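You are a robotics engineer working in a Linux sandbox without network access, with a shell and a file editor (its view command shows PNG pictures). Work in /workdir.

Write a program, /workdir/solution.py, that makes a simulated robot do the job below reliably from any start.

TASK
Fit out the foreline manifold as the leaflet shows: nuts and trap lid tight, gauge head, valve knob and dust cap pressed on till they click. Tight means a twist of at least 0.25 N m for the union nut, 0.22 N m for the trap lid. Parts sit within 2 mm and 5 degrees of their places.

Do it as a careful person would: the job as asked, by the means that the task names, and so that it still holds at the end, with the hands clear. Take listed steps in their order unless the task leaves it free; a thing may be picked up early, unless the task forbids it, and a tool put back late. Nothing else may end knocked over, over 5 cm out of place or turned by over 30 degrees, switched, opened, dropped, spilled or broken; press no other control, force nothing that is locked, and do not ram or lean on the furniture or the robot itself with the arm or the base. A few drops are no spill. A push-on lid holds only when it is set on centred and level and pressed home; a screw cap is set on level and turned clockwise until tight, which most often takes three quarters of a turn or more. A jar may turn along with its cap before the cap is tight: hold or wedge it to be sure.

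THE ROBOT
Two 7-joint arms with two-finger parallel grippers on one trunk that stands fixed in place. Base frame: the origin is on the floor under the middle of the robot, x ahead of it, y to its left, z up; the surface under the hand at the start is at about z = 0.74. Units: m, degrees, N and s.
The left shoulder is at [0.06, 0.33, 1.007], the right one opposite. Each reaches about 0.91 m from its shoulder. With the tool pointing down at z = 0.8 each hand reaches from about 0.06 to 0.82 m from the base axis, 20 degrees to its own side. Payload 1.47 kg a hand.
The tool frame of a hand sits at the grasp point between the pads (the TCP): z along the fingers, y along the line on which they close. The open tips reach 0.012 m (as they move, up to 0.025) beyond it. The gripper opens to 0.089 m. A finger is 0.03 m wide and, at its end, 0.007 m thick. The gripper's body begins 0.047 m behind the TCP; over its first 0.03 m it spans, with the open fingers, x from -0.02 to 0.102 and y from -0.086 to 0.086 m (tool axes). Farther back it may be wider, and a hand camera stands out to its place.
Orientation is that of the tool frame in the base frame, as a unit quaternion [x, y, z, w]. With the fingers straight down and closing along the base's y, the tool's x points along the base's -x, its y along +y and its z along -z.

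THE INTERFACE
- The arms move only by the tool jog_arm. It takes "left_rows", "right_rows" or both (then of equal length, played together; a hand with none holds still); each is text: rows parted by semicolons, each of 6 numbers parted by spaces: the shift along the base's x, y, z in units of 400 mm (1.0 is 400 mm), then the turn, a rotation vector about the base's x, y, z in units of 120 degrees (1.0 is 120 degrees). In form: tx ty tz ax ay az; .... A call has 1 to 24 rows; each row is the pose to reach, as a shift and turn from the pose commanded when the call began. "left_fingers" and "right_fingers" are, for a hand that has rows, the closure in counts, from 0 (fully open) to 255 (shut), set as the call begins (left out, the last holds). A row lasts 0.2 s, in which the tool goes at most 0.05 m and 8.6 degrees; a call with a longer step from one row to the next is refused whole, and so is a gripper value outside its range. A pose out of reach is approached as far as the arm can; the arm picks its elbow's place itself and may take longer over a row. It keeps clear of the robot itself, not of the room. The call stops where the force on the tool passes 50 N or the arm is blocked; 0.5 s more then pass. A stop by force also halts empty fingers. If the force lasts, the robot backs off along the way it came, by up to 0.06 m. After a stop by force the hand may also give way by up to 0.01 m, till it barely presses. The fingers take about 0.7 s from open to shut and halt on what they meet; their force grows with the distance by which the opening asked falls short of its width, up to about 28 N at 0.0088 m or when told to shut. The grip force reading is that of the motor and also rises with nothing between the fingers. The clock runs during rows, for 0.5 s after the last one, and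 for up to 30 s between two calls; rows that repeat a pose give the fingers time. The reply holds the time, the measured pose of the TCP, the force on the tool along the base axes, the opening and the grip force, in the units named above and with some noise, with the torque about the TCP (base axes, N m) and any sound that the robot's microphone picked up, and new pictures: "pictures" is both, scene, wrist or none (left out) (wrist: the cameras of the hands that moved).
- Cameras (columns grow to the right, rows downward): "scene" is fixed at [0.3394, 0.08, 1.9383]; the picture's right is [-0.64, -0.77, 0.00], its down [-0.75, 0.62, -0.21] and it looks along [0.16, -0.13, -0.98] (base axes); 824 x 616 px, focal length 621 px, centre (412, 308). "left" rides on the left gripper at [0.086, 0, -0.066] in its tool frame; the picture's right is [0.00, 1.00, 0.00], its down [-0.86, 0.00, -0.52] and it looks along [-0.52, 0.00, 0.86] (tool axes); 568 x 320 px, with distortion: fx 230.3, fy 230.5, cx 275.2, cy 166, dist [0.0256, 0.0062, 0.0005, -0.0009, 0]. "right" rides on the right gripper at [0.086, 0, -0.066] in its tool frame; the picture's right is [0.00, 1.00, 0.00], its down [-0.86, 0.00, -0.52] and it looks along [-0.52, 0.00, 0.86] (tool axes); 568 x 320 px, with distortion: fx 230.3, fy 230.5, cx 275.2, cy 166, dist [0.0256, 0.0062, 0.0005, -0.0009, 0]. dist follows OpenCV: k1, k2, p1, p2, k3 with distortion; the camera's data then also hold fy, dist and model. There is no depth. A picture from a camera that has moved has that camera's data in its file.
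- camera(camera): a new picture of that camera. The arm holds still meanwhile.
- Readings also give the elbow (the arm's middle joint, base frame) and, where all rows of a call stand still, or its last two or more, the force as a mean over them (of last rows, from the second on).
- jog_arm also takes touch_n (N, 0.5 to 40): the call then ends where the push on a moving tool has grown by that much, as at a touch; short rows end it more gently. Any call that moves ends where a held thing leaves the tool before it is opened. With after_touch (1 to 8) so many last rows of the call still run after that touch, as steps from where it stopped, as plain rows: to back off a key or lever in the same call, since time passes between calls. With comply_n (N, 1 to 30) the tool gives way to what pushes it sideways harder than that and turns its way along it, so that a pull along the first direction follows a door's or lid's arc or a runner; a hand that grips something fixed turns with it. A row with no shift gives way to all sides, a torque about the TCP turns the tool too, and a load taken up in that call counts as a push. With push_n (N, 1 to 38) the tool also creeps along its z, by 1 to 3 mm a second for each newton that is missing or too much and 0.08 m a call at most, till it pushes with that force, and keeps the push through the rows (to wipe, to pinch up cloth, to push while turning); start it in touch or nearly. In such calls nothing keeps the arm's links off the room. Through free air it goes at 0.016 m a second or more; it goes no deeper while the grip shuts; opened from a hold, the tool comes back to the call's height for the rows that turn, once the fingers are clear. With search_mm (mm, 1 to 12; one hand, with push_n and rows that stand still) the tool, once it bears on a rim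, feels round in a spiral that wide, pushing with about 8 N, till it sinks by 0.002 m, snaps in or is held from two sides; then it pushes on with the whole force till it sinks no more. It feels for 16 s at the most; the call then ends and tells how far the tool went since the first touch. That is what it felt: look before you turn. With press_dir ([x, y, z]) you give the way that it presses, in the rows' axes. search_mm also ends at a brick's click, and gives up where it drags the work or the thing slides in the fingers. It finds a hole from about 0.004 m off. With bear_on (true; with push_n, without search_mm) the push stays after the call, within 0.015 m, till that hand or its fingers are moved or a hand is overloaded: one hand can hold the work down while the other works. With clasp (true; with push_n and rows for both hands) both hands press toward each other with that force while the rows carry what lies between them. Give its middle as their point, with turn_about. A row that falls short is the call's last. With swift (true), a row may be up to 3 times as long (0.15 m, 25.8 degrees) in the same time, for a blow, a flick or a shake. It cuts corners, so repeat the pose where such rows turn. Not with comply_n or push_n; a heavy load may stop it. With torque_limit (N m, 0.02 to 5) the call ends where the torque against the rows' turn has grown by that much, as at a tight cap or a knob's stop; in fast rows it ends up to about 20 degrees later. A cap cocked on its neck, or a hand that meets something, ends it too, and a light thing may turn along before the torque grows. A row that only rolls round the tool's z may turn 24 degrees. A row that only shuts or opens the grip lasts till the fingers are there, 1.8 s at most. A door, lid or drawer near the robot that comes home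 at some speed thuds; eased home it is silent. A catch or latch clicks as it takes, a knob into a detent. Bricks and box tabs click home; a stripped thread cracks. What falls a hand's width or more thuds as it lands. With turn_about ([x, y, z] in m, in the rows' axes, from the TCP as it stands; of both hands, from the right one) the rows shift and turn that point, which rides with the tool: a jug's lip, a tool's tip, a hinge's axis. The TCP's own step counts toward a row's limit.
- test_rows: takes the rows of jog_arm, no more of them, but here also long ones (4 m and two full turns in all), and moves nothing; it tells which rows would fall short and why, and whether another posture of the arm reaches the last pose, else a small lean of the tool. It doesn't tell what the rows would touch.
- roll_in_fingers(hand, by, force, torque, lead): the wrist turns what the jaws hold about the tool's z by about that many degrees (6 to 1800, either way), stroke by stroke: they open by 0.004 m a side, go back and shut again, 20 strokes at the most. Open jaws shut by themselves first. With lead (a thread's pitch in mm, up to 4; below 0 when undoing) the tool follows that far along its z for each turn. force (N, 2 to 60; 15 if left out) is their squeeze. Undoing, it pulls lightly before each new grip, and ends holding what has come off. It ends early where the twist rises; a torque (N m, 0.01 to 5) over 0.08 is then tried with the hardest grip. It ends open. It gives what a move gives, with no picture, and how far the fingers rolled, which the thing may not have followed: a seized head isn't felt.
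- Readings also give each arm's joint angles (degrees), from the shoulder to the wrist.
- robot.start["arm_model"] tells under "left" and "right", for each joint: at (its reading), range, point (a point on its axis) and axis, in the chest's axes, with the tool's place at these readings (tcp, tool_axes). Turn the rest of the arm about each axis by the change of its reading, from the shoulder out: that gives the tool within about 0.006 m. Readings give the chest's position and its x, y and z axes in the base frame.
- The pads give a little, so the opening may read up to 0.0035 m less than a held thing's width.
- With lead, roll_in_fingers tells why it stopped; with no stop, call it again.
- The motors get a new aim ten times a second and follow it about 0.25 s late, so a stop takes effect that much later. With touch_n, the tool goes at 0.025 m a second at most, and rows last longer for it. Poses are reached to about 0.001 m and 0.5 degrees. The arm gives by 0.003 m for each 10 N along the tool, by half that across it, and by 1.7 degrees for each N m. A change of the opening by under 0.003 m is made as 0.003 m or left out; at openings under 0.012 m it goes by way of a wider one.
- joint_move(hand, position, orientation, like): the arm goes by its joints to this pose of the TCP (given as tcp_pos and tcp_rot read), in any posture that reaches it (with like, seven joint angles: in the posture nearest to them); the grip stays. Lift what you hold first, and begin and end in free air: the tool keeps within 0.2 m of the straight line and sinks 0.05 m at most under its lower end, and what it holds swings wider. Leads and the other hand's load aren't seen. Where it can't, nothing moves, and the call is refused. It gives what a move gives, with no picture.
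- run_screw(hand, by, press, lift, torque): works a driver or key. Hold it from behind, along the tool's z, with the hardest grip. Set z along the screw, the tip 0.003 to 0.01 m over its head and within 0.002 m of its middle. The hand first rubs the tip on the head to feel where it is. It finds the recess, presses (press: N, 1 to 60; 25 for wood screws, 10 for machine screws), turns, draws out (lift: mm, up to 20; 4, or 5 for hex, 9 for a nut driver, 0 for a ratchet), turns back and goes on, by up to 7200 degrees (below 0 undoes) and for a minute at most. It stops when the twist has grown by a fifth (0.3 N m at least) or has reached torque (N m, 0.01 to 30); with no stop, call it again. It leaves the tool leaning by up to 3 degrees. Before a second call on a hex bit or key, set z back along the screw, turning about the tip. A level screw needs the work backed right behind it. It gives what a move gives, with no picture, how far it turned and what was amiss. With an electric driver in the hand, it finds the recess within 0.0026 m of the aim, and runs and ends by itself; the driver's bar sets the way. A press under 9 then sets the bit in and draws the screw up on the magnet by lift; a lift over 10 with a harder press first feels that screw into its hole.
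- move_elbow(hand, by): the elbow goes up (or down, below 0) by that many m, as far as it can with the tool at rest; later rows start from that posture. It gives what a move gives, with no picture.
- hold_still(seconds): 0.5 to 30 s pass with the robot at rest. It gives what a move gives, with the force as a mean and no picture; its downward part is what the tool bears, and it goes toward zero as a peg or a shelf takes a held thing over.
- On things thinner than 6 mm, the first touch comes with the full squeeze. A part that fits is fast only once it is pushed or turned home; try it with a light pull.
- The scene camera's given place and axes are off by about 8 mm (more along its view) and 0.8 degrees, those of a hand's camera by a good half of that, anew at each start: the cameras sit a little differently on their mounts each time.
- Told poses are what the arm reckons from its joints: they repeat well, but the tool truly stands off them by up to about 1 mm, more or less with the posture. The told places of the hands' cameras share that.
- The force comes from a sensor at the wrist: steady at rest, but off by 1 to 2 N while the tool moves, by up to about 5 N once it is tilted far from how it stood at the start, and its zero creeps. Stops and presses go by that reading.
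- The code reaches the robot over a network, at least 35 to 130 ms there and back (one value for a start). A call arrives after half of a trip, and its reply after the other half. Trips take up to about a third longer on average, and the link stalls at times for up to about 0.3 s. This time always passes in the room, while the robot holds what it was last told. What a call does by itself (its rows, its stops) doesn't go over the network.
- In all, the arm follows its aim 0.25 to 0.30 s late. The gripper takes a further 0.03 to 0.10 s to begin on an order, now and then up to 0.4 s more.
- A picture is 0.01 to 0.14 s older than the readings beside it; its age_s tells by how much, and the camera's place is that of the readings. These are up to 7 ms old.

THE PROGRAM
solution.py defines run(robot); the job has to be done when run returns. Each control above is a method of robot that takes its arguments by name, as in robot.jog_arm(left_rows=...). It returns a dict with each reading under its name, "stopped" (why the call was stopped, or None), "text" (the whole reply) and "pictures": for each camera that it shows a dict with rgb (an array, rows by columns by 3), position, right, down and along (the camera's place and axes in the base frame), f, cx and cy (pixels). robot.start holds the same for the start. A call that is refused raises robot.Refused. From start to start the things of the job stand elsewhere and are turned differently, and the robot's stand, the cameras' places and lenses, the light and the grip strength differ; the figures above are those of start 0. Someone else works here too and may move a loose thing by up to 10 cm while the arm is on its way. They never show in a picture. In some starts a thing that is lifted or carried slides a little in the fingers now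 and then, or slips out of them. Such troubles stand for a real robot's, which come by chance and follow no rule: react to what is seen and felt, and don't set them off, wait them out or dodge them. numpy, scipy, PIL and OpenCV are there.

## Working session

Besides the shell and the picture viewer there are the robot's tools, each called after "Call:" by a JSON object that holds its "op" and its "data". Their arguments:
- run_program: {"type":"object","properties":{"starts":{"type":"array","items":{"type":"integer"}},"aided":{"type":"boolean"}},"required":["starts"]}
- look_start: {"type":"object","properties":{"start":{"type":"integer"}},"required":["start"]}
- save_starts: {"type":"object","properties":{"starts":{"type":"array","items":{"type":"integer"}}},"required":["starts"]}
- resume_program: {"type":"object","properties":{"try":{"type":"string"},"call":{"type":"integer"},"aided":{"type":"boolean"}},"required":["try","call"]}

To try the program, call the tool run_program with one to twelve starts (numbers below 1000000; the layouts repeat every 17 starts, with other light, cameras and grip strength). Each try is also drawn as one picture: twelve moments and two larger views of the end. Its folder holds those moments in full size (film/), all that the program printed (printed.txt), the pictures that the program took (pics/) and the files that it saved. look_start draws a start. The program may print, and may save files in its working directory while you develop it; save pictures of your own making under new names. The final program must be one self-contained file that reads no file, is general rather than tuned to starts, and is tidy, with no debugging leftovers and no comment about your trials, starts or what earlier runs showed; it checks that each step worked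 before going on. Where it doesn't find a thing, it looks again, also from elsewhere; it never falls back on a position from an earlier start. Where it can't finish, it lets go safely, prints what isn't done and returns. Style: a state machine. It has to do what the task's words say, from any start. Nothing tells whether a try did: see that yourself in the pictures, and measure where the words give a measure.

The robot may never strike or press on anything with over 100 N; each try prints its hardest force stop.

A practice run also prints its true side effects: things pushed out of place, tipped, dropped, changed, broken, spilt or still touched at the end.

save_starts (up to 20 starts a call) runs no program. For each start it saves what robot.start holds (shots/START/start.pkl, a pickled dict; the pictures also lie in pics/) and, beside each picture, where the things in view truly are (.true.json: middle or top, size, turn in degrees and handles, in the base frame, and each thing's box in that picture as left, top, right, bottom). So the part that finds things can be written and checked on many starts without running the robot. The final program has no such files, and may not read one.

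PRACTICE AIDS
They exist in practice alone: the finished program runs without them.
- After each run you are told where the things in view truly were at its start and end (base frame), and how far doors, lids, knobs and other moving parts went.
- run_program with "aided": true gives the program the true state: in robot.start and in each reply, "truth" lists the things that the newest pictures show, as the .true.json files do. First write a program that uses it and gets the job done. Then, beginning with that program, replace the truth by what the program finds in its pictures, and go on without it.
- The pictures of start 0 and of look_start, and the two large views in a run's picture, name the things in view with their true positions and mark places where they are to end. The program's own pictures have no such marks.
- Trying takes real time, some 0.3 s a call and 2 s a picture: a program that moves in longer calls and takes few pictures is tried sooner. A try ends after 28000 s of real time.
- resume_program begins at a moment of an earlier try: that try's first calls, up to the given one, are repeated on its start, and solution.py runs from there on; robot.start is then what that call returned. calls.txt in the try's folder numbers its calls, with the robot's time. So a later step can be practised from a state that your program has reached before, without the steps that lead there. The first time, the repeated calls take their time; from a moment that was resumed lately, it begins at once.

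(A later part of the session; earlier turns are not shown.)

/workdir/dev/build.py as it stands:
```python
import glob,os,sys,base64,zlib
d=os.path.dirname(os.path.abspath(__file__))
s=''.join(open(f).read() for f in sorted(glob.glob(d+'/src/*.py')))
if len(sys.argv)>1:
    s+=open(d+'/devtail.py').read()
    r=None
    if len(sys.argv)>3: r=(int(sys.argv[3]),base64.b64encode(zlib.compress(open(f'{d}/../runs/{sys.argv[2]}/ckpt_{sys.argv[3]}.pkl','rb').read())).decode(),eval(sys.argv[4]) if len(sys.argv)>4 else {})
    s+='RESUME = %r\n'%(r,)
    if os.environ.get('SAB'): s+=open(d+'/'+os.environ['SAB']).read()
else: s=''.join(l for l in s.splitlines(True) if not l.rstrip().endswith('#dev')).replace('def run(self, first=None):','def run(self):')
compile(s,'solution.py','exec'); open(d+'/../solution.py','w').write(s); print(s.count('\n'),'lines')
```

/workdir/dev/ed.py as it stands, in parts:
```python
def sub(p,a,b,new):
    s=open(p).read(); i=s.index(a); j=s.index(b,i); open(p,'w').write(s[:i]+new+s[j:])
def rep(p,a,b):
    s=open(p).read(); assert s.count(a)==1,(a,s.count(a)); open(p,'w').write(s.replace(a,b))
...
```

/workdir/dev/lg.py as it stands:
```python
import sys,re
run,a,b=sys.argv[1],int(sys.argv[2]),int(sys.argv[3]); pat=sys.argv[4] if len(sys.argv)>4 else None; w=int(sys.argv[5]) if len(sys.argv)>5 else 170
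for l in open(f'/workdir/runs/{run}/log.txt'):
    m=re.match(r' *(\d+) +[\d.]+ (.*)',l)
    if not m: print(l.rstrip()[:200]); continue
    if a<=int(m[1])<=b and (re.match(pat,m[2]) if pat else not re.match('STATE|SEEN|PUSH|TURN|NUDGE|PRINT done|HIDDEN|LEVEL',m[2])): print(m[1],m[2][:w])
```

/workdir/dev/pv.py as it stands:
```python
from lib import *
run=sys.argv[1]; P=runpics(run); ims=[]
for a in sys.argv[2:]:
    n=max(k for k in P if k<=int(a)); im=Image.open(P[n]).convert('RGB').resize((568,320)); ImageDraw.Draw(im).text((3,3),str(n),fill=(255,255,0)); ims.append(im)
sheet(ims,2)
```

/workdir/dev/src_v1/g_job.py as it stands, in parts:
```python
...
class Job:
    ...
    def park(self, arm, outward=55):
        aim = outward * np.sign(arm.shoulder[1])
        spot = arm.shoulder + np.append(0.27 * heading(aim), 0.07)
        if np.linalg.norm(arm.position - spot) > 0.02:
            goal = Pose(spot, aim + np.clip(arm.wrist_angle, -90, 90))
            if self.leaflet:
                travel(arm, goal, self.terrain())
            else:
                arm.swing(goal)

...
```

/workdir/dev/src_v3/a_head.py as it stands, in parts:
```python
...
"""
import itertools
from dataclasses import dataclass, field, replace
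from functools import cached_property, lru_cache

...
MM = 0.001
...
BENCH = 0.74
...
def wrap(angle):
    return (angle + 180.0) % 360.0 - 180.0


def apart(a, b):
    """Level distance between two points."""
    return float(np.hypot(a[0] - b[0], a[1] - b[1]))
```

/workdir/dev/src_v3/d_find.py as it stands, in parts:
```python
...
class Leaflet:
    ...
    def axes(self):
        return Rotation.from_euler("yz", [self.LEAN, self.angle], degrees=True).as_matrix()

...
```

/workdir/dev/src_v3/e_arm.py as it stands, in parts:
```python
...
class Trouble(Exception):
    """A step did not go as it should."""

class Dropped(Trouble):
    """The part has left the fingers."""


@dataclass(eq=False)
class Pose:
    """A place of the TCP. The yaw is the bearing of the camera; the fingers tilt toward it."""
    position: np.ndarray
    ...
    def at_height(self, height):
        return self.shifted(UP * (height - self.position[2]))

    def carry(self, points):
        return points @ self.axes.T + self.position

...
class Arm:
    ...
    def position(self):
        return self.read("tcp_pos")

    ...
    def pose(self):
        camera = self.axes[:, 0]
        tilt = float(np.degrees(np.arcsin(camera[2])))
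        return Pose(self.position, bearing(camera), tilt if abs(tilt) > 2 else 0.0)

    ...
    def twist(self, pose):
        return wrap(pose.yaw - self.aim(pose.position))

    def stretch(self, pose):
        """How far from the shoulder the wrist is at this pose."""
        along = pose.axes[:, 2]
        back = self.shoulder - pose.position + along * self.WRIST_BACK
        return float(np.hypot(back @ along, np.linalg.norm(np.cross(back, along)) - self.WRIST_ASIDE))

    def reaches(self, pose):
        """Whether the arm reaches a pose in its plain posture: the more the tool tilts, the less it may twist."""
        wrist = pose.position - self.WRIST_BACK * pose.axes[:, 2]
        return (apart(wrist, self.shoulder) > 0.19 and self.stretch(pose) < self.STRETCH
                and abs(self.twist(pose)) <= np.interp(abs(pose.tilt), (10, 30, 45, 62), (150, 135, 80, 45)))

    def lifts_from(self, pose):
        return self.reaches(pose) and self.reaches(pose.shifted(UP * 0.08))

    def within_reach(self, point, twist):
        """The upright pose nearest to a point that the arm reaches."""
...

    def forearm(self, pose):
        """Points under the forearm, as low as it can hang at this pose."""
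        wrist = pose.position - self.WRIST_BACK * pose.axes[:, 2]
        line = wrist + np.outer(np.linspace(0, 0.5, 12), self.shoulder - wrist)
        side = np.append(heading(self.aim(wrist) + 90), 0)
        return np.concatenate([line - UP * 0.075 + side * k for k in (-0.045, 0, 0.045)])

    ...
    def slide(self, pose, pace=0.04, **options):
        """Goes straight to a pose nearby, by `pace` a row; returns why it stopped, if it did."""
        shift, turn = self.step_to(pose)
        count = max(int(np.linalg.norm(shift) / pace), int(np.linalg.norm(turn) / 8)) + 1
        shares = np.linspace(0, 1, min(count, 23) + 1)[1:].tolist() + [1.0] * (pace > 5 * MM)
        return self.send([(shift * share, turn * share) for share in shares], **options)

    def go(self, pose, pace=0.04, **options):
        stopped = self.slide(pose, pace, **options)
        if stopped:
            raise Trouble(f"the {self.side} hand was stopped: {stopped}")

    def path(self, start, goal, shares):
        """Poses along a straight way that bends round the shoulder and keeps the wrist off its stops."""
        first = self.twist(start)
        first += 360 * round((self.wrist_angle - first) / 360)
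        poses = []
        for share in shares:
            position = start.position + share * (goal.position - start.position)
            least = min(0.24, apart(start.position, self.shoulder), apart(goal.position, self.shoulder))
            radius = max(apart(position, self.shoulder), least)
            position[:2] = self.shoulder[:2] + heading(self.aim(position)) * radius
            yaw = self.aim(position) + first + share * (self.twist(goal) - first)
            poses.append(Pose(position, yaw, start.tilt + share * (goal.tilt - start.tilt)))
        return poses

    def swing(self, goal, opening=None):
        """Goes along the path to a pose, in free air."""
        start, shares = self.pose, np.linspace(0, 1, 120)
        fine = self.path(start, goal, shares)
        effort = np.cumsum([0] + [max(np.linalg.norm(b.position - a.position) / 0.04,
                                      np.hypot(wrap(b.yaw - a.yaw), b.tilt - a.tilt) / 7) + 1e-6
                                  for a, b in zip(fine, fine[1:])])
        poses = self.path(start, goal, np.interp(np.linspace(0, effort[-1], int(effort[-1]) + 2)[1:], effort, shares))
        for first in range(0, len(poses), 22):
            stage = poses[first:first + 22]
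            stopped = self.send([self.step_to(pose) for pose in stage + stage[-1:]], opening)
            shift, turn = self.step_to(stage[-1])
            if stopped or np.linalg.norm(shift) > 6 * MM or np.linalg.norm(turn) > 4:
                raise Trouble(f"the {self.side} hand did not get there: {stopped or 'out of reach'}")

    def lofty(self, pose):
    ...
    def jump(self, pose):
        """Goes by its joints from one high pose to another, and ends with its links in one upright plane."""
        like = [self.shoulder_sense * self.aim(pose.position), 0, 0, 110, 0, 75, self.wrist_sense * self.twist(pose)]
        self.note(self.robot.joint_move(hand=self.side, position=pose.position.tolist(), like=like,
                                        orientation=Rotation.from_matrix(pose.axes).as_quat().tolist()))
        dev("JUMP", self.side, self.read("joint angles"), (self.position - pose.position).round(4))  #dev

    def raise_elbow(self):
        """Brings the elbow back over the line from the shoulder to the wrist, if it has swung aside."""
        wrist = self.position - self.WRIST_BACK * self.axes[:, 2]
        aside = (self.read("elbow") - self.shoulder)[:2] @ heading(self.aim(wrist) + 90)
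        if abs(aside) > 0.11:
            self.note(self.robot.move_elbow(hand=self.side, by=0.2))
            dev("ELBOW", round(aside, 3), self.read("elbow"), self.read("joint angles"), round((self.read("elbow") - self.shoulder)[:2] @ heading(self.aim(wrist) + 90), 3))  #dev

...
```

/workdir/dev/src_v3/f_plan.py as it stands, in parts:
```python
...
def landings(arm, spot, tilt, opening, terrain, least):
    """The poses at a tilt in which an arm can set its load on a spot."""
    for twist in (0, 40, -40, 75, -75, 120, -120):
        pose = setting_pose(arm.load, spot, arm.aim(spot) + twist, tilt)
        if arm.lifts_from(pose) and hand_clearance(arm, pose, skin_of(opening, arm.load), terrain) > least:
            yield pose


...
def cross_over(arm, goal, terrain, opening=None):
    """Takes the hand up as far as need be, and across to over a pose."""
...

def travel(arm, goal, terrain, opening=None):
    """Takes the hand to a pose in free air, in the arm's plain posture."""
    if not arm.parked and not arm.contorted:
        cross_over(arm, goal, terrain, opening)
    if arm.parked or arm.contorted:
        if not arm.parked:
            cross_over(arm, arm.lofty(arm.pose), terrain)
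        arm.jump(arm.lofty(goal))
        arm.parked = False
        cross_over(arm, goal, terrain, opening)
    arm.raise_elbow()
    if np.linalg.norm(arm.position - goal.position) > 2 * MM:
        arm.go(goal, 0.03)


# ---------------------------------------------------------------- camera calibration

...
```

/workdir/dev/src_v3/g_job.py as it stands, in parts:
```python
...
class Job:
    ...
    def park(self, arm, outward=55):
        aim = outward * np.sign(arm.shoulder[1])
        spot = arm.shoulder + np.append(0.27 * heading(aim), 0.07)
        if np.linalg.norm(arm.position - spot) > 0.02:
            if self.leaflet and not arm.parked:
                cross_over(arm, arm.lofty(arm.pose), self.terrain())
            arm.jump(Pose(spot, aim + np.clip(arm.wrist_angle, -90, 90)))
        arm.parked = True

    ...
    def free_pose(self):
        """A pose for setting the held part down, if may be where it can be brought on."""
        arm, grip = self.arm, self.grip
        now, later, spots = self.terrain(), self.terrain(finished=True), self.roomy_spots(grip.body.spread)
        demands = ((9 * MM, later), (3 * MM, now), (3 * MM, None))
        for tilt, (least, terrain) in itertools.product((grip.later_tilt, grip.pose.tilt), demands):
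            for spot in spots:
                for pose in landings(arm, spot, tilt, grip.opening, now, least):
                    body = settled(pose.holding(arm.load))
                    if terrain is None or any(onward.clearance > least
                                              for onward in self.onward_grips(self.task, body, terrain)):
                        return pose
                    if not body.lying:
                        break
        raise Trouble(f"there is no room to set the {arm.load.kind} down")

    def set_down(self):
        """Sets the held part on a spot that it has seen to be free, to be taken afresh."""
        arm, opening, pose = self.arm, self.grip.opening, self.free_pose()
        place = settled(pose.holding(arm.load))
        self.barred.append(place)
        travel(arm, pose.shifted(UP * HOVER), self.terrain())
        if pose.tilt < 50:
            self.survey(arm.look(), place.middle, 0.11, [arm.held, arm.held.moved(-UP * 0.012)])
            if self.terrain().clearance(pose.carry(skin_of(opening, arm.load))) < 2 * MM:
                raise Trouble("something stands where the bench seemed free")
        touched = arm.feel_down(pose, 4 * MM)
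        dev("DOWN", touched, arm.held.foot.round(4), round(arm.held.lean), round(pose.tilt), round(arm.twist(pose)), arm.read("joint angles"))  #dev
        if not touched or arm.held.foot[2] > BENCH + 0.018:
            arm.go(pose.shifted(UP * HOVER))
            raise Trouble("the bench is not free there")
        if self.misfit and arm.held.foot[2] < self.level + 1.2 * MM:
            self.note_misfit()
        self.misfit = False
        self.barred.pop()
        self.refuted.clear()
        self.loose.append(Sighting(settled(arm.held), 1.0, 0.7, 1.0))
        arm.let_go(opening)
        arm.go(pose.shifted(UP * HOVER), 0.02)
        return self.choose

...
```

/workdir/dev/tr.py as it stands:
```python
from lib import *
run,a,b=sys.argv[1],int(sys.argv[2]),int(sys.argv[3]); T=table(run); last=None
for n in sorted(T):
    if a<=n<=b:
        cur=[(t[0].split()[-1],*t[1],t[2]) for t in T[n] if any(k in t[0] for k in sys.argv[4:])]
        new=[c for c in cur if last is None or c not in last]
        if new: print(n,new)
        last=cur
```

Call:
{"op": "run_program", "data": {"starts": [1,10,2,0,3], "aided": true}}

```text
start 1: the program ran to its end; ended at 172 s after 85 calls; force stops 0; side effects: none; picture: runs/022_start1/film.png
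truly, at the start (base frame, m): small centring ring middle [0.38, 0.049, 0.745], turned -70.0 degrees; gauge tube middle [0.429, -0.098, 0.766], turned -109.0 degrees; small centring ring middle [0.661, 0.209, 0.745], turned 48.0 degrees; valve housing middle [0.547, -0.291, 0.763], turned 36.0 degrees; small centring ring middle [0.67, 0.039, 0.745], turned 127.0 degrees; blanking stopper middle [0.671, -0.102, 0.756], turned -172.0 degrees; small centring ring middle [0.493, 0.09, 0.745], turned 104.0 degrees; hose nozzle middle [0.432, -0.259, 0.765], turned -135.0 degrees; drying cartridge middle [0.405, 0.357, 0.763], turned 16.0 degrees; large centring ring middle [0.494, 0.351, 0.745], turned 124.0 degrees; union nut middle [0.436, 0.249, 0.752], turned -119.0 degrees; union nut middle [0.752, 0.382, 0.752], turned -123.0 degrees; union nut middle [0.477, 0.161, 0.752], turned -146.0 degrees; union nut middle [0.339, -0.044, 0.752], turned 50.0 degrees; gauge head middle [0.461, 0.007, 0.758], turned 116.0 degrees; valve knob middle [0.374, -0.171, 0.748], turned -133.0 degrees
truly, at the end (base frame, m): small centring ring middle [0.38, 0.049, 0.745], turned -70.0 degrees; gauge tube middle [0.429, -0.098, 0.766], turned -109.0 degrees; small centring ring middle [0.661, 0.209, 0.745], turned 48.0 degrees; valve housing middle [0.547, -0.291, 0.763], turned 36.0 degrees; small centring ring middle [0.67, 0.039, 0.745], turned 127.0 degrees; blanking stopper middle [0.671, -0.102, 0.756], turned -172.0 degrees; small centring ring middle [0.493, 0.09, 0.745], turned 104.0 degrees; hose nozzle middle [0.432, -0.259, 0.765], turned -135.0 degrees; drying cartridge middle [0.405, 0.357, 0.763], turned 16.0 degrees; large centring ring middle [0.494, 0.351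, 0.745], turned 124.0 degrees; union nut middle [0.436, 0.249, 0.752], turned -119.0 degrees; union nut middle [0.752, 0.382, 0.752], turned -123.0 degrees; union nut middle [0.477, 0.161, 0.752], turned -146.0 degrees; union nut middle [0.339, -0.044, 0.752], turned 50.0 degrees; gauge head middle [0.461, 0.007, 0.758], turned 116.0 degrees; valve knob middle [0.374, -0.171, 0.748], turned -133.0 degrees
ok 0

start 10: the program ran to its end; ended at 154 s after 85 calls; force stops 0; side effects: none; picture: runs/022_start10/film.png
truly, at the start (base frame, m): small centring ring middle [0.486, 0.239, 0.745], turned 20.0 degrees; gauge tube middle [0.896, -0.318, 0.766], turned -134.0 degrees; small centring ring middle [0.759, -0.043, 0.745], turned 156.0 degrees; valve housing middle [0.574, -0.162, 0.763], turned 14.0 degrees; small centring ring middle [0.5, -0.099, 0.745], turned 19.0 degrees; blanking stopper middle [0.692, -0.447, 0.756], turned -139.0 degrees; small centring ring middle [0.593, -0.092, 0.745], turned -17.0 degrees; hose nozzle middle [0.581, -0.015, 0.765], turned 142.0 degrees; drying cartridge middle [0.756, -0.13, 0.763], turned 128.0 degrees; large centring ring middle [0.599, 0.111, 0.745], turned 9.0 degrees; union nut middle [0.734, 0.187, 0.752], turned -57.0 degrees; union nut middle [0.645, 0.205, 0.752], turned -71.0 degrees; union nut middle [0.518, 0.068, 0.752], turned -57.0 degrees; union nut middle [0.492, -0.027, 0.752], turned -71.0 degrees; gauge head middle [0.472, -0.289, 0.758], turned -157.0 degrees; valve knob middle [0.754, -0.239, 0.748], turned -159.0 degrees
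truly, at the end (base frame, m): small centring ring middle [0.486, 0.239, 0.745], turned 20.0 degrees; gauge tube middle [0.896, -0.318, 0.766], turned -134.0 degrees; small centring ring middle [0.759, -0.043, 0.745], turned 156.0 degrees; valve housing middle [0.574, -0.162, 0.763], turned 14.0 degrees; small centring ring middle [0.5, -0.099, 0.745], turned 19.0 degrees; blanking stopper middle [0.692, -0.447, 0.756], turned -139.0 degrees; small centring ring middle [0.593, -0.092, 0.745], turned -17.0 degrees; hose nozzle middle [0.581, -0.015, 0.765], turned 142.0 degrees; drying cartridge middle [0.756, -0.13, 0.763], turned 128.0 degrees; large centring ring middle [0.599, 0.111, 0.745], turned 9.0 degrees; union nut middle [0.734, 0.187, 0.752], turned -57.0 degrees; union nut middle [0.645, 0.205, 0.752], turned -71.0 degrees; union nut middle [0.518, 0.068, 0.752], turned -57.0 degrees; union nut middle [0.492, -0.027, 0.752], turned -71.0 degrees; gauge head middle [0.472, -0.289, 0.758], turned -157.0 degrees; valve knob middle [0.754, -0.239, 0.748], turned -159.0 degrees
ok 1

start 2: the program ran to its end; ended at 148 s after 85 calls; force stops 0; side effects: none; picture: runs/022_start2/film.png
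truly, at the start (base frame, m): small centring ring middle [0.428, 0.233, 0.745], turned 134.0 degrees; gauge tube middle [0.409, -0.179, 0.766], turned -93.0 degrees; small centring ring middle [0.339, 0.488, 0.745], turned -99.0 degrees; valve housing middle [0.338, -0.27, 0.763], turned 98.0 degrees; small centring ring middle [0.644, -0.078, 0.745], turned 103.0 degrees; blanking stopper middle [0.458, -0.308, 0.756], turned 121.0 degrees; small centring ring middle [0.625, 0.229, 0.745], turned 0.0 degrees; hose nozzle middle [0.607, 0.075, 0.765], turned 36.0 degrees; drying cartridge middle [0.584, 0.361, 0.763], turned -50.0 degrees; large centring ring middle [0.414, 0.422, 0.745], turned 93.0 degrees; union nut middle [0.354, 0.332, 0.752], turned 114.0 degrees; union nut middle [0.516, 0.497, 0.752], turned -163.0 degrees; union nut middle [0.287, 0.149, 0.752], turned -170.0 degrees; union nut middle [0.405, 0.131, 0.752], turned -148.0 degrees; gauge head middle [0.4, -0.015, 0.758], turned 77.0 degrees; valve knob middle [0.342, -0.205, 0.748], turned -103.0 degrees
truly, at the end (base frame, m): small centring ring middle [0.428, 0.233, 0.745], turned 134.0 degrees; gauge tube middle [0.409, -0.179, 0.766], turned -93.0 degrees; small centring ring middle [0.339, 0.488, 0.745], turned -99.0 degrees; valve housing middle [0.338, -0.27, 0.763], turned 98.0 degrees; small centring ring middle [0.644, -0.078, 0.745], turned 103.0 degrees; blanking stopper middle [0.458, -0.308, 0.756], turned 121.0 degrees; small centring ring middle [0.625, 0.229, 0.745], turned 0.0 degrees; hose nozzle middle [0.607, 0.075, 0.765], turned 36.0 degrees; drying cartridge middle [0.584, 0.361, 0.763], turned -50.0 degrees; large centring ring middle [0.414, 0.422, 0.745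], turned 93.0 degrees; union nut middle [0.354, 0.332, 0.752], turned 114.0 degrees; union nut middle [0.516, 0.497, 0.752], turned -163.0 degrees; union nut middle [0.287, 0.149, 0.752], turned -170.0 degrees; union nut middle [0.405, 0.131, 0.752], turned -148.0 degrees; gauge head middle [0.4, -0.015, 0.758], turned 77.0 degrees; valve knob middle [0.342, -0.205, 0.748], turned -103.0 degrees
ok 2

start 0: the program ran to its end; ended at 152 s after 83 calls; force stops 0; side effects: none; picture: runs/022_start0/film.png
truly, at the start (base frame, m): small centring ring middle [0.511, 0.255, 0.745], turned -144.0 degrees; gauge tube middle [0.76, -0.162, 0.766], turned -23.0 degrees; small centring ring middle [0.766, -0.029, 0.745], turned 54.0 degrees; valve housing middle [0.574, -0.007, 0.763], turned -149.0 degrees; small centring ring middle [0.49, -0.319, 0.745], turned 146.0 degrees; blanking stopper middle [0.873, -0.435, 0.756], turned 163.0 degrees; small centring ring middle [0.812, 0.136, 0.745], turned 20.0 degrees; hose nozzle middle [0.786, -0.273, 0.765], turned 32.0 degrees; drying cartridge middle [0.756, 0.213, 0.763], turned 0.0 degrees; large centring ring middle [0.67, 0.24, 0.745], turned 176.0 degrees; union nut middle [0.681, 0.109, 0.752], turned -176.0 degrees; union nut middle [0.506, 0.125, 0.752], turned -63.0 degrees; union nut middle [0.501, -0.065, 0.752], turned -96.0 degrees; union nut middle [0.6, 0.121, 0.752], turned 167.0 degrees; gauge head middle [0.51, -0.249, 0.758], turned 42.0 degrees; valve knob middle [0.696, -0.409, 0.748], turned 164.0 degrees
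truly, at the end (base frame, m): small centring ring middle [0.511, 0.255, 0.745], turned -144.0 degrees; gauge tube middle [0.76, -0.162, 0.766], turned -23.0 degrees; small centring ring middle [0.766, -0.029, 0.745], turned 54.0 degrees; valve housing middle [0.574, -0.007, 0.763], turned -149.0 degrees; small centring ring middle [0.49, -0.319, 0.745], turned 146.0 degrees; blanking stopper middle [0.873, -0.435, 0.756], turned 163.0 degrees; small centring ring middle [0.812, 0.136, 0.745], turned 20.0 degrees; hose nozzle middle [0.786, -0.273, 0.765], turned 32.0 degrees; drying cartridge middle [0.756, 0.213, 0.763], turned 0.0 degrees; large centring ring middle [0.67, 0.24, 0.745], turned 176.0 degrees; union nut middle [0.681, 0.109, 0.752], turned -176.0 degrees; union nut middle [0.506, 0.125, 0.752], turned -63.0 degrees; union nut middle [0.501, -0.065, 0.752], turned -96.0 degrees; union nut middle [0.6, 0.121, 0.752], turned 167.0 degrees; gauge head middle [0.51, -0.249, 0.758], turned 42.0 degrees; valve knob middle [0.696, -0.409, 0.748], turned 164.0 degrees
ok 3

start 3: the program ran to its end; ended at 166 s after 81 calls; force stops 0; side effects: none; picture: runs/022_start3/film.png
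truly, at the start (base frame, m): small centring ring middle [0.551, 0.142, 0.745], turned 135.0 degrees; gauge tube middle [0.617, -0.304, 0.766], turned 39.0 degrees; small centring ring middle [0.424, 0.377, 0.745], turned -42.0 degrees; valve housing middle [0.798, 0.127, 0.763], turned 81.0 degrees; small centring ring middle [0.575, 0.238, 0.745], turned -92.0 degrees; blanking stopper middle [0.429, -0.389, 0.756], turned -151.0 degrees; small centring ring middle [0.534, -0.155, 0.745], turned -178.0 degrees; hose nozzle middle [0.699, -0.107, 0.765], turned -45.0 degrees; drying cartridge middle [0.637, 0.3, 0.763], turned -137.0 degrees; large centring ring middle [0.707, -0.007, 0.745], turned -95.0 degrees; union nut middle [0.719, 0.368, 0.752], turned -54.0 degrees; union nut middle [0.464, 0.188, 0.752], turned 95.0 degrees; union nut middle [0.426, 0.076, 0.752], turned -94.0 degrees; union nut middle [0.488, -0.023, 0.752], turned -175.0 degrees; gauge head middle [0.506, -0.217, 0.758], turned -173.0 degrees; valve knob middle [0.547, -0.366, 0.748], turned 127.0 degrees
truly, at the end (base frame, m): small centring ring middle [0.551, 0.142, 0.745], turned 135.0 degrees; gauge tube middle [0.617, -0.304, 0.766], turned 39.0 degrees; small centring ring middle [0.424, 0.377, 0.745], turned -42.0 degrees; valve housing middle [0.798, 0.127, 0.763], turned 81.0 degrees; small centring ring middle [0.575, 0.238, 0.745], turned -92.0 degrees; blanking stopper middle [0.429, -0.389, 0.756], turned -151.0 degrees; small centring ring middle [0.534, -0.155, 0.745], turned -178.0 degrees; hose nozzle middle [0.699, -0.107, 0.765], turned -45.0 degrees; drying cartridge middle [0.637, 0.3, 0.763], turned -137.0 degrees; large centring ring middle [0.707,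 -0.007, 0.745], turned -95.0 degrees; union nut middle [0.719, 0.368, 0.752], turned -54.0 degrees; union nut middle [0.464, 0.188, 0.752], turned 95.0 degrees; union nut middle [0.426, 0.076, 0.752], turned -94.0 degrees; union nut middle [0.488, -0.023, 0.752], turned -175.0 degrees; gauge head middle [0.506, -0.217, 0.758], turned -173.0 degrees; valve knob middle [0.547, -0.366, 0.748], turned 127.0 degrees
ok 4
```

```bash
cd /workdir/dev; for s in 1 10 2 0 3; do grep RES ../runs/022_start$s/log.txt | cut -c17- | sed 's/, / /g'; done
```

```text
0.36 0 62 [-17 -13 -8 148 -2 45 1] [23 -51 -75 174 -164 35 117] [34 -24 -59 146 -27 50 20]
0.36 0 45 [-13 -13 -12 148 -4 45 3] [-38 -16 9 181 -10 -31 7] [-9 -13 -16 147 -5 45 4]
0.36 12 62 [-10 -13 -15 148 -5 45 16] [11 -31 -38 174 -148 40 143] [24 -19 -49 147 -19 48 27]
0.36 12 45 [-8 -13 -17 148 -5 45 16] [-6 -25 -27 165 -124 14 122] [19 -17 -44 147 -16 47 25]
0.36 25 62 [-25 -13 0 148 1 45 24] [-18 -22 8 171 -122 39 152] [4 -14 -29 147 -10 46 33]
0.36 25 45 [-25 -13 0 148 0 45 25] [-37 -24 12 165 -104 14 126] [-2 -14 -23 148 -7 46 31]
0.36 40 62 [-4 -14 -21 148 -7 46 45] [-27 -16 27 166 -95 47 148] [-6 -14 -19 148 -6 45 45]
0.36 40 45 [-7 -13 -18 148 -6 45 44] [-32 -22 18 164 -78 28 121] [-8 -13 -17 147 -5 46 44]
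0.36 60 62 [-10 -13 -16 147 -5 46 63] [-17 -4 23 154 -74 65 148] [-12 -13 -14 148 -4 45 63]
0.36 60 45 [-12 -13 -13 148 -4 45 63] [-22 -14 18 156 -61 48 128] [-13 -13 -12 148 -4 45 64]
0.36 90 62 [-14 -13 -11 148 -4 45 93] [-6 13 11 133 -52 84 151] [-15 -13 -10 148 -3 45 92]
0.36 90 45 [-15 -13 -10 148 -3 45 92] [-12 1 10 139 -44 68 141] [-16 -13 -9 148 -3 45 92]
0.36 130 62 [-17 -13 -8 148 -2 45 132] [-6 29 0 106 -28 102 158] [-17 -13 -8 148 -2 45 132]
0.36 130 45 [-18 -13 -7 147 -2 46 132] [-11 16 2 118 -24 86 156] [-18 -13 -7 148 -2 45 131]
0.44 0 62 [-4 2 -21 132 1 46 -1] [-47 20 23 167 3 -68 -8] [-1 2 -24 132 1 46 -1]
0.44 0 45 [-2 2 -23 131 1 47 0] [-55 -1 30 166 -2 -30 1] [8 3 -33 132 2 46 -1]
0.44 12 62 [-19 2 -6 132 0 46 12] [-43 -8 23 156 -154 32 168] [-26 2 1 132 0 46 12]
0.44 12 45 [-24 2 -1 132 0 46 12] [-47 -5 19 146 -137 7 144] [-26 2 1 132 0 46 12]
0.44 25 62 [-24 2 -1 132 0 46 24] [-32 -6 17 156 -127 39 154] [-25 2 0 132 0 46 25]
0.44 25 45 [-24 2 -1 132 0 46 25] [-36 -7 12 150 -106 18 127] [-24 2 0 131 0 47 26]
0.44 40 62 [-24 2 -2 132 0 46 40] [-21 -1 14 151 -102 50 147] [-23 2 -2 131 0 46 40]
0.44 40 45 [-22 2 -3 132 0 46 40] [-24 -5 7 149 -85 32 123] [-21 2 -4 132 0 46 40]
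0.44 60 62 [-20 2 -5 132 0 46 60] [-13 8 13 140 -79 66 144] [-25 2 0 132 0 46 60]
0.44 60 45 [-24 2 -1 132 0 46 60] [-16 1 7 141 -66 49 127] [-23 2 -2 132 0 46 60]
0.44 90 62 [-22 2 -3 132 1 46 89] [-4 23 5 118 -55 84 146] [-25 2 0 132 0 46 90]
0.44 90 45 [-24 2 -1 132 0 46 91] [-9 14 4 123 -46 70 136] [-24 2 -1 132 0 46 90]
0.44 130 62 [-23 2 -2 131 0 47 130] [-7 42 -1 84 -30 108 152] [-24 2 -1 132 0 46 130]
0.44 130 45 [-23 2 -2 132 0 46 130] [-13 29 2 98 -26 92 153] [-26 2 1 132 0 46 130]
0.53 0 62 [-18 18 -8 111 4 51 -3] [-33 24 10 151 3 -57 -5] [-12 18 -14 111 5 52 -4]
0.53 0 45 [-12 18 -14 111 5 52 -4] [-40 12 18 148 11 -25 -11] [-5 19 -22 111 9 52 -6]
0.53 12 62 [-6 19 -21 111 8 52 6] [45 52 -70 150 -10 -50 58] [-15 18 -11 111 4 51 9]
0.53 12 45 [-15 18 -11 111 4 52 9] [43 35 -80 141 -52 -28 76] [-21 18 -4 111 2 52 10]
0.53 25 62 [-25 18 0 111 0 51 25] [0 9 -18 138 -128 35 153] [-21 17 -4 112 1 51 24]
0.53 25 45 [-25 18 0 111 0 51 25] [-4 9 -22 133 -100 15 121] [-22 18 -3 111 1 51 24]
0.53 40 62 [-25 17 0 112 0 51 40] [3 12 -15 134 -103 44 143] [-23 18 -3 111 1 52 39]
0.53 40 45 [-24 18 -1 111 0 52 40] [-3 10 -16 132 -81 29 117] [-22 18 -3 111 1 51 40]
0.53 60 62 [-26 18 0 111 0 51 60] [6 20 -12 124 -78 59 138] [-24 17 -1 112 0 51 60]
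0.53 60 45 [-22 18 -3 111 1 51 60] [2 15 -14 124 -62 45 120] [-24 17 -1 111 0 51 60]
0.53 90 62 [-26 17 1 112 0 51 90] [5 36 -10 98 -51 82 135] [-25 18 0 111 0 52 90]
0.53 90 45 [-23 18 -2 111 0 52 90] [-2 28 -8 104 -42 70 129] [-25 18 0 111 0 52 90]
0.53 130 62 [-24 18 -2 111 0 52 130] [-5 68 -10 41 -29 121 138] [-27 18 2 111 -1 51 130]
0.53 130 45 [-25 17 0 111 0 51 131] [-10 48 -4 68 -24 101 144] [-26 18 1 111 -1 51 131]
0.63 0 62 [-23 36 -2 82 1 62 -1] [-27 33 3 130 1 -45 -2] [-23 36 -3 82 2 61 -1]
0.63 0 45 [-24 36 -1 82 1 61 -1] [-26 24 1 127 2 -16 -1] [-24 37 -2 82 1 62 -1]
0.63 12 62 [-23 36 -3 82 2 62 10] [25 47 -53 130 -3 -39 42] [-28 36 4 82 -3 62 14]
0.63 12 45 [-24 36 -1 82 1 61 12] [10 29 -39 125 -21 -13 41] [-28 36 4 82 -2 61 13]
0.63 25 62 [-26 36 2 82 -1 61 26] [44 71 -81 125 -37 -27 105] [-29 36 5 82 -4 62 27]
0.63 25 45 [-25 36 0 82 -1 62 25] [19 32 -50 119 -50 -2 84] [-26 36 2 82 -1 62 26]
0.63 40 62 [-25 36 0 83 0 61 40] [29 38 -52 114 -84 21 136] [-24 36 -2 82 1 61 39]
0.63 40 45 [-25 36 0 82 0 62 40] [12 29 -36 113 -56 20 98] [-24 36 -1 82 1 61 40]
0.63 60 62 [-26 36 1 82 -1 62 60] [16 38 -31 103 -64 48 125] [-24 36 -1 82 0 61 60]
0.63 60 45 [-25 36 0 83 0 61 60] [6 32 -24 102 -47 42 106] [-24 37 -2 82 1 62 59]
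0.63 90 62 [-26 36 1 82 -1 62 90] [6 56 -21 69 -42 82 121] [-26 36 1 82 -1 62 90]
0.63 90 45 [-25 36 0 82 0 61 90] [-1 47 -15 74 -34 75 116] [-25 36 0 82 0 61 90]
0.63 130 62 [-26 36 1 82 0 62 130]  there: out of reach[-15 72 -9 21 -12 108 134]
0.63 130 45 [-16 37 -12 82 8 62 126]  there: out of reach[-13 71 -19 24 -3 106 132]
0.78 0 62 [-25 52 -1 55 1 73 0] [-25 51 0 92 1 -26 -1] [-25 52 0 55 0 72 0]
0.78 0 45 [-25 52 -1 56 1 72 0] [-24 47 -1 87 1 2 0] [-25 52 -1 55 1 73 0]
0.78 12 62 [-24 52 -2 55 1 73 12] [2 57 -36 92 -1 -21 35] [-26 52 2 55 -2 72 13]
0.78 12 45 [-25 52 1 55 -1 72 13] [-14 48 -15 85 -12 4 29] [-26 53 1 54 -1 73 13]
0.78 25 62 [-25 52 0 56 0 72 25] [15 65 -56 89 -20 -7 76] [-26 52 2 55 -1 73 25]
0.78 25 45 [-25 52 0 55 0 73 25] [-6 50 -25 81 -21 13 53] [-25 52 0 56 0 72 25]
0.78 40 62 [-24 52 -1 56 1 73 40] [11 61 -47 79 -42 18 99] [-25 52 0 55 0 72 40]
0.78 40 45 [-24 52 -1 55 1 73 39] [-4 54 -25 71 -27 30 72] [-25 52 0 55 0 73 40]
0.78 60 62 [-24 52 -2 55 1 73 59] [3 68 -33 53 -38 53 100] [-24 52 -1 56 1 72 60]
0.78 60 45 [-25 52 0 55 0 72 60] [-6 66 -23 45 -26 58 85] [-24 52 -1 55 1 73 60]
0.78 90 62 [-25 53 0 54 0 73 90]  there: out of reach[-18 70 -8 26 -9 86 96]
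0.78 90 45 [-19 53 -13 56 11 73 85]  there: out of reach[-18 73 -16 20 3 89 92]
0.78 130 62 [-18 53 -13 54 11 74 126]  there: out of reach[-20 69 -13 26 7 90 129]
0.78 130 45 [-19 53 -13 55 11 73 126]  there: out of reach[-20 66 -13 30 8 88 129]
```

```bash
cd /workdir/dev; cat ed.py
python - <<'E'
from ed import *
rep(E,'''class Dropped(Trouble):
    """The part has left the fingers."""
''','''class Dropped(Trouble):
    """The part has left the fingers."""


class FellShort(Trouble):
    """The arm did not reach a pose."""
''')
rep(E,'''    def carry(self, points):''','''    def is_near(self, other):
        return (apart(self.position, other.position) < 0.04 and abs(wrap(self.yaw - other.yaw)) < 15
                and abs(self.tilt - other.tilt) < 3)

    def carry(self, points):''')
sub(E,'    def reaches(self, pose):','    def lifts_from','''    def reaches(self, pose):
        """Whether the arm reaches a pose with its joints off their stops."""
        wrist = pose.position - self.WRIST_BACK * pose.axes[:, 2]
        return (apart(wrist, self.shoulder) > np.interp(pose.tilt, (30, 62), (0.19, 0.29))
                and self.stretch(pose) < self.STRETCH
                and abs(self.twist(pose)) <= np.interp(abs(pose.tilt), (10, 30), (150, 130)))

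''')
rep(E,'''    def forearm(self, pose):''','''    def upright(self, pose):
        """The pose from which the hand tilts into this one."""
        if not pose.tilt:
            return pose
        return self.within_reach(pose.at_height(BENCH + 0.2).position, self.twist(pose)).at_height(pose.position[2])

    def forearm(self, pose):''')
rep(E,'''        first += 360 * round((self.wrist_angle - first) / 360)
''','''        if abs(first) > 135:
            first += 360 * round((self.wrist_angle - first) / 360)
''')
rep(E,'''            if stopped or np.linalg.norm(shift) > 6 * MM or np.linalg.norm(turn) > 4:
                raise Trouble(f"the {self.side} hand did not get there: {stopped or 'out of reach'}")
''','''            if stopped:
                raise Trouble(f"the {self.side} hand was stopped: {stopped}")
            if np.linalg.norm(shift) > 6 * MM or np.linalg.norm(turn) > 4:
                raise FellShort(f"the {self.side} hand does not reach there")
''')
sub(F,'def travel(arm, goal, terrain','# ---------------------------------------------------------------- camera calibration','''def gets_over(arm, goal, terrain, opening=None):
    """Sets the hand upright and takes it over a pose; returns whether the arm got there."""
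    try:
        if arm.pose.tilt:
            cross_over(arm, arm.upright(arm.pose), terrain)
        cross_over(arm, goal, terrain, opening)
    except FellShort:
        return False
    return True


def go_aloft(arm, terrain):
    """Takes the hand high over the bench, if need be just straight up."""
    lofty = arm.lofty(arm.pose)
    if not arm.parked and not gets_over(arm, lofty, terrain):
        arm.slide(arm.pose.at_height(lofty.position[2]))


def travel(arm, goal, terrain, opening=None):
    """Takes the hand to a pose in free air, in the arm's plain posture.

    It travels upright and tilts on the spot, since the wrist may else turn over.
    """
    near, upright = arm.pose.is_near(goal) and not arm.parked, arm.upright(goal)
    if not near:
        if arm.parked or not gets_over(arm, upright, terrain, opening) or arm.contorted:
            go_aloft(arm, terrain)
            with suppress(*[arm.robot.Refused] * bool(arm.load)):
                arm.jump(arm.lofty(goal))
            arm.parked = False
            cross_over(arm, upright, terrain, opening)
        arm.raise_elbow()
    if near or goal.tilt:
        cross_over(arm, goal, terrain, opening)
    if np.linalg.norm(arm.position - goal.position) > 2 * MM:
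        arm.go(goal, 0.03)


''')
rep(F,'''            with suppress(*[arm.robot.Refused] * bool(arm.load)):
''','''            with suppress(arm.robot.Refused):
''')
rep(A,'import itertools\n','import itertools\nfrom contextlib import suppress\n')
rep(G,'''            if self.leaflet and not arm.parked:
                cross_over(arm, arm.lofty(arm.pose), self.terrain())
''','''            if self.leaflet:
                go_aloft(arm, self.terrain())
''')
rep(F,'''    for twist in (0, 40, -40, 75, -75, 120, -120):
''','''    for twist in sorted((0, 45, -45, 80, -80, 120, -120), key=lambda twist: abs(twist - arm.twist(arm.pose))):
''')
rep(G,'''        for tilt, (least, terrain) in itertools.product((grip.later_tilt, grip.pose.tilt), demands):
''','''        tilts = [grip.later_tilt] * (len(self.barred) < 4) + [grip.pose.tilt]
        for tilt, (least, terrain) in itertools.product(tilts, demands):
''')
rep(G,'''        raise Trouble(f"there is no room to set the {arm.load.kind} down")''','''        self.barred.clear()
        raise Trouble(f"there is no room to set the {arm.load.kind} down")''')
rep(G,'''        self.barred.pop()
''','''        self.barred.clear()
''')
E
python build.py dev; python lg.py 021_start56 66 190 '' 190 | cut -c1-200
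```

```text
def sub(p,a,b,new):
    s=open(p).read(); i=s.index(a); j=s.index(b,i); open(p,'w').write(s[:i]+new+s[j:])
def rep(p,a,b):
    s=open(p).read(); assert s.count(a)==1,(a,s.count(a)); open(p,'w').write(s.replace(a,b))
A,B,C,D,E,F,G=('src/'+n+'.py' for n in 'a_head b_shapes c_view d_find e_arm f_plan g_job'.split())
2370 lines
66 PORT trap [0.6251 0.1321 0.8082] [([0.18, 1.05], 0.45), ([-0.06, -1.05], 0.51)]
66 PORT gauge [0.6252 0.0502 0.7902] [([0.32, -0.04], 0.51), ([0.04, 0.18], 0.52)]
66 PORT vent [ 0.6252 -0.0299  0.7901] [([0.09, 0.09], 0.47), ([0.19, -0.09], 0.52)]
66 CAL2 left 21 0.1723757357017206 [-0.0055  0.002  -0.0015  0.0023  0.0003  0.0042] Manifold(origin=array([ 0.625 , -0.0299,  0.7402]), angle=0.01506058756271222)
66 LEAFLET Leaflet(origin=array([0.802 , 0.0081, 0.74  ]), angle=0.01506058756271222) [ 0.0006 -0.0018 -0.004   0.0032  0.0005 -0.0004]
66 EPISODE trap lid drop
66 CHOSE trap lid on the trap port right [ 0.6886 -0.4057  0.74  ] lean 0 yaw 113 tilt 0 clr 14.1 cost 5.7 relay 0
69 JUMP left [-53.9 -40.9  -0.8 133.6  -0.3  87.3 -89.5] [-0.0004 -0.0006 -0.0001]
70 JUMP right [ -6.8  -1.7  -0.1 105.7   0.1  76.2 -30.2] [ 0.0002  0.0002 -0.0001]
73 AGAIN [ 0.7 -0.7  0. ] 13.3
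78 HELD trap lid w 0.0572 [ 0.   0.  28.1]
84 DOWN True [0.5176 0.0066 0.7408] 0 0 0 [ 25.   34.7  12.5 104.1 -10.5  42.5   6.7]
86 CHOSE trap lid on the trap port left [0.5176 0.0066 0.74  ] lean 0 yaw -45 tilt 0 clr 15.9 cost 3.9  0
88 JUMP right [-53.3 -41.1  -1.4 133.7  -0.6  87.2   0.2] [-0.0014  0.0001  0.0005]
89 JUMP left [  31.3   -1.6    3.9  105.6    0.1   76.2 -100.1] [ 0.0001 -0.0009  0.0001]
91 AGAIN [-0.2 -1.1  0. ] 16.2
96 HELD trap lid w 0.0580 [ 0.6 -0.1 28.1]
100 SABOTAGE drop [0.5169 0.006  0.8175]
104 CHOSE trap lid on the trap port left [0.3351 0.0095 0.74  ] lean 90 yaw -70 tilt -15 clr 6.0 cost 14.7 relay 62
107 PRINT setback: the trap lid is not where it was seen
116 JUMP left [-53.9 -41.   -0.7 133.7  -0.5  87.3 -89.4] [-0.0004 -0.0006 -0.0003]
118 JUMP left [ 31.3  -1.8  10.2 105.8   0.4  76.1 129.9] [-0.0006 -0.0004 -0.    ]
120 CHOSE trap lid on the trap port left [ 0.2869 -0.0193  0.74  ] lean 90 yaw -73 tilt -30 clr 6.0 cost 13.2 relay 62
123 PRINT setback: the trap lid is not where it was seen
132 JUMP left [-53.8 -41.   -1.  133.7  -0.3  87.3 -89.7] [-0.0008 -0.0005 -0.0002]
134 JUMP left [  35.1   -1.8    6.3  105.8    0.2   76.  -130. ] [ 0.0005  0.0009 -0.0002]
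136 CHOSE trap lid on the trap port left [0.3595 0.0181 0.74  ] lean 90 yaw 180 tilt -30 clr 6.0 cost 13.9 relay 62
138 PRINT setback: the trap lid is not where it was seen
141 CHOSE trap lid on the trap port left [0.275  0.0258 0.74  ] lean 90 yaw 73 tilt -30 clr 6.0 cost 14.4 relay 62
143 PRINT setback: the trap lid is not where it was seen
152 JUMP left [-54.1 -41.1  -0.6 133.8  -0.4  87.1 -89.6] [-0.0004 -0.0003 -0.0004]
154 JUMP left [ 36.8  -1.6   4.8 105.5   0.1  76.3 -70.1] [ 0.     -0.0008 -0.0002]
156 CHOSE trap lid on the trap port left [0.4889 0.1034 0.74  ] lean 180 yaw -8 tilt 0 clr 12.6 cost 7.8 relay 62
158 AGAIN [-0.8 -0.8  0. ] 13.8
163 HELD trap lid w 0.0580 [ -0.2   0.  -13.2]
166 TEXT ['left hand out of reach, approached as far as the arm can: row 1']
166 ELBOW -0.156 [0.2029 0.1918 1.2282] [ 47.6  32.1 -13.5 148.4  -2.3 -61.9   7.7] -0.03
169 DOWN False [0.4996 0.0236 0.7365] 118 62 0 [ 45.6  48.2 -11.2 141.2  -1.2 -70.8   9. ]
170 PRINT setback: the bench is not free there
174 JUMP left [ 57.1  -2.2 -12.5 106.2  -0.4  75.6  75.3] [0.0002 0.0007 0.0001]
178 DOWN True [ 0.4632 -0.0658  0.7402] 180 0 75 [ 52.2  34.1  -8.5 105.1   7.3  41.6  70.1]
180 CHOSE trap lid on the trap port left [ 0.4632 -0.0658  0.74  ] lean 180 yaw -4 tilt 0 clr 9.2 cost 14.0 relay 62
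182 AGAIN [9.  6.3 0. ] 10.4
187 HELD trap lid w 0.0576 [  0.1   0.  -13.8]
187 PRINT setback: there is no room to set the trap lid down
187 PRINT setback: there is no room to set the trap lid down
187 PRINT setback: there is no room to set the trap lid down
187 PRINT setback: there is no room to set the trap lid down
187 PRINT setback: there is no room to set the trap lid down
187 PRINT setback: there is no room to set the trap lid down
188 EPISODE dust cap drop
188 CHOSE dust cap on the pump port right [ 0.6145 -0.3255  0.74  ] lean 0 yaw -60 tilt 0 clr 41.4 cost 3.8  0
```

```bash
cd /workdir/dev; python tr.py 021_start56 96 190 lid | cut -c1-120 | head -40; python pv.py 021_start56 104 107 120 123 136 138 141 143
```

```text
(no output)
```

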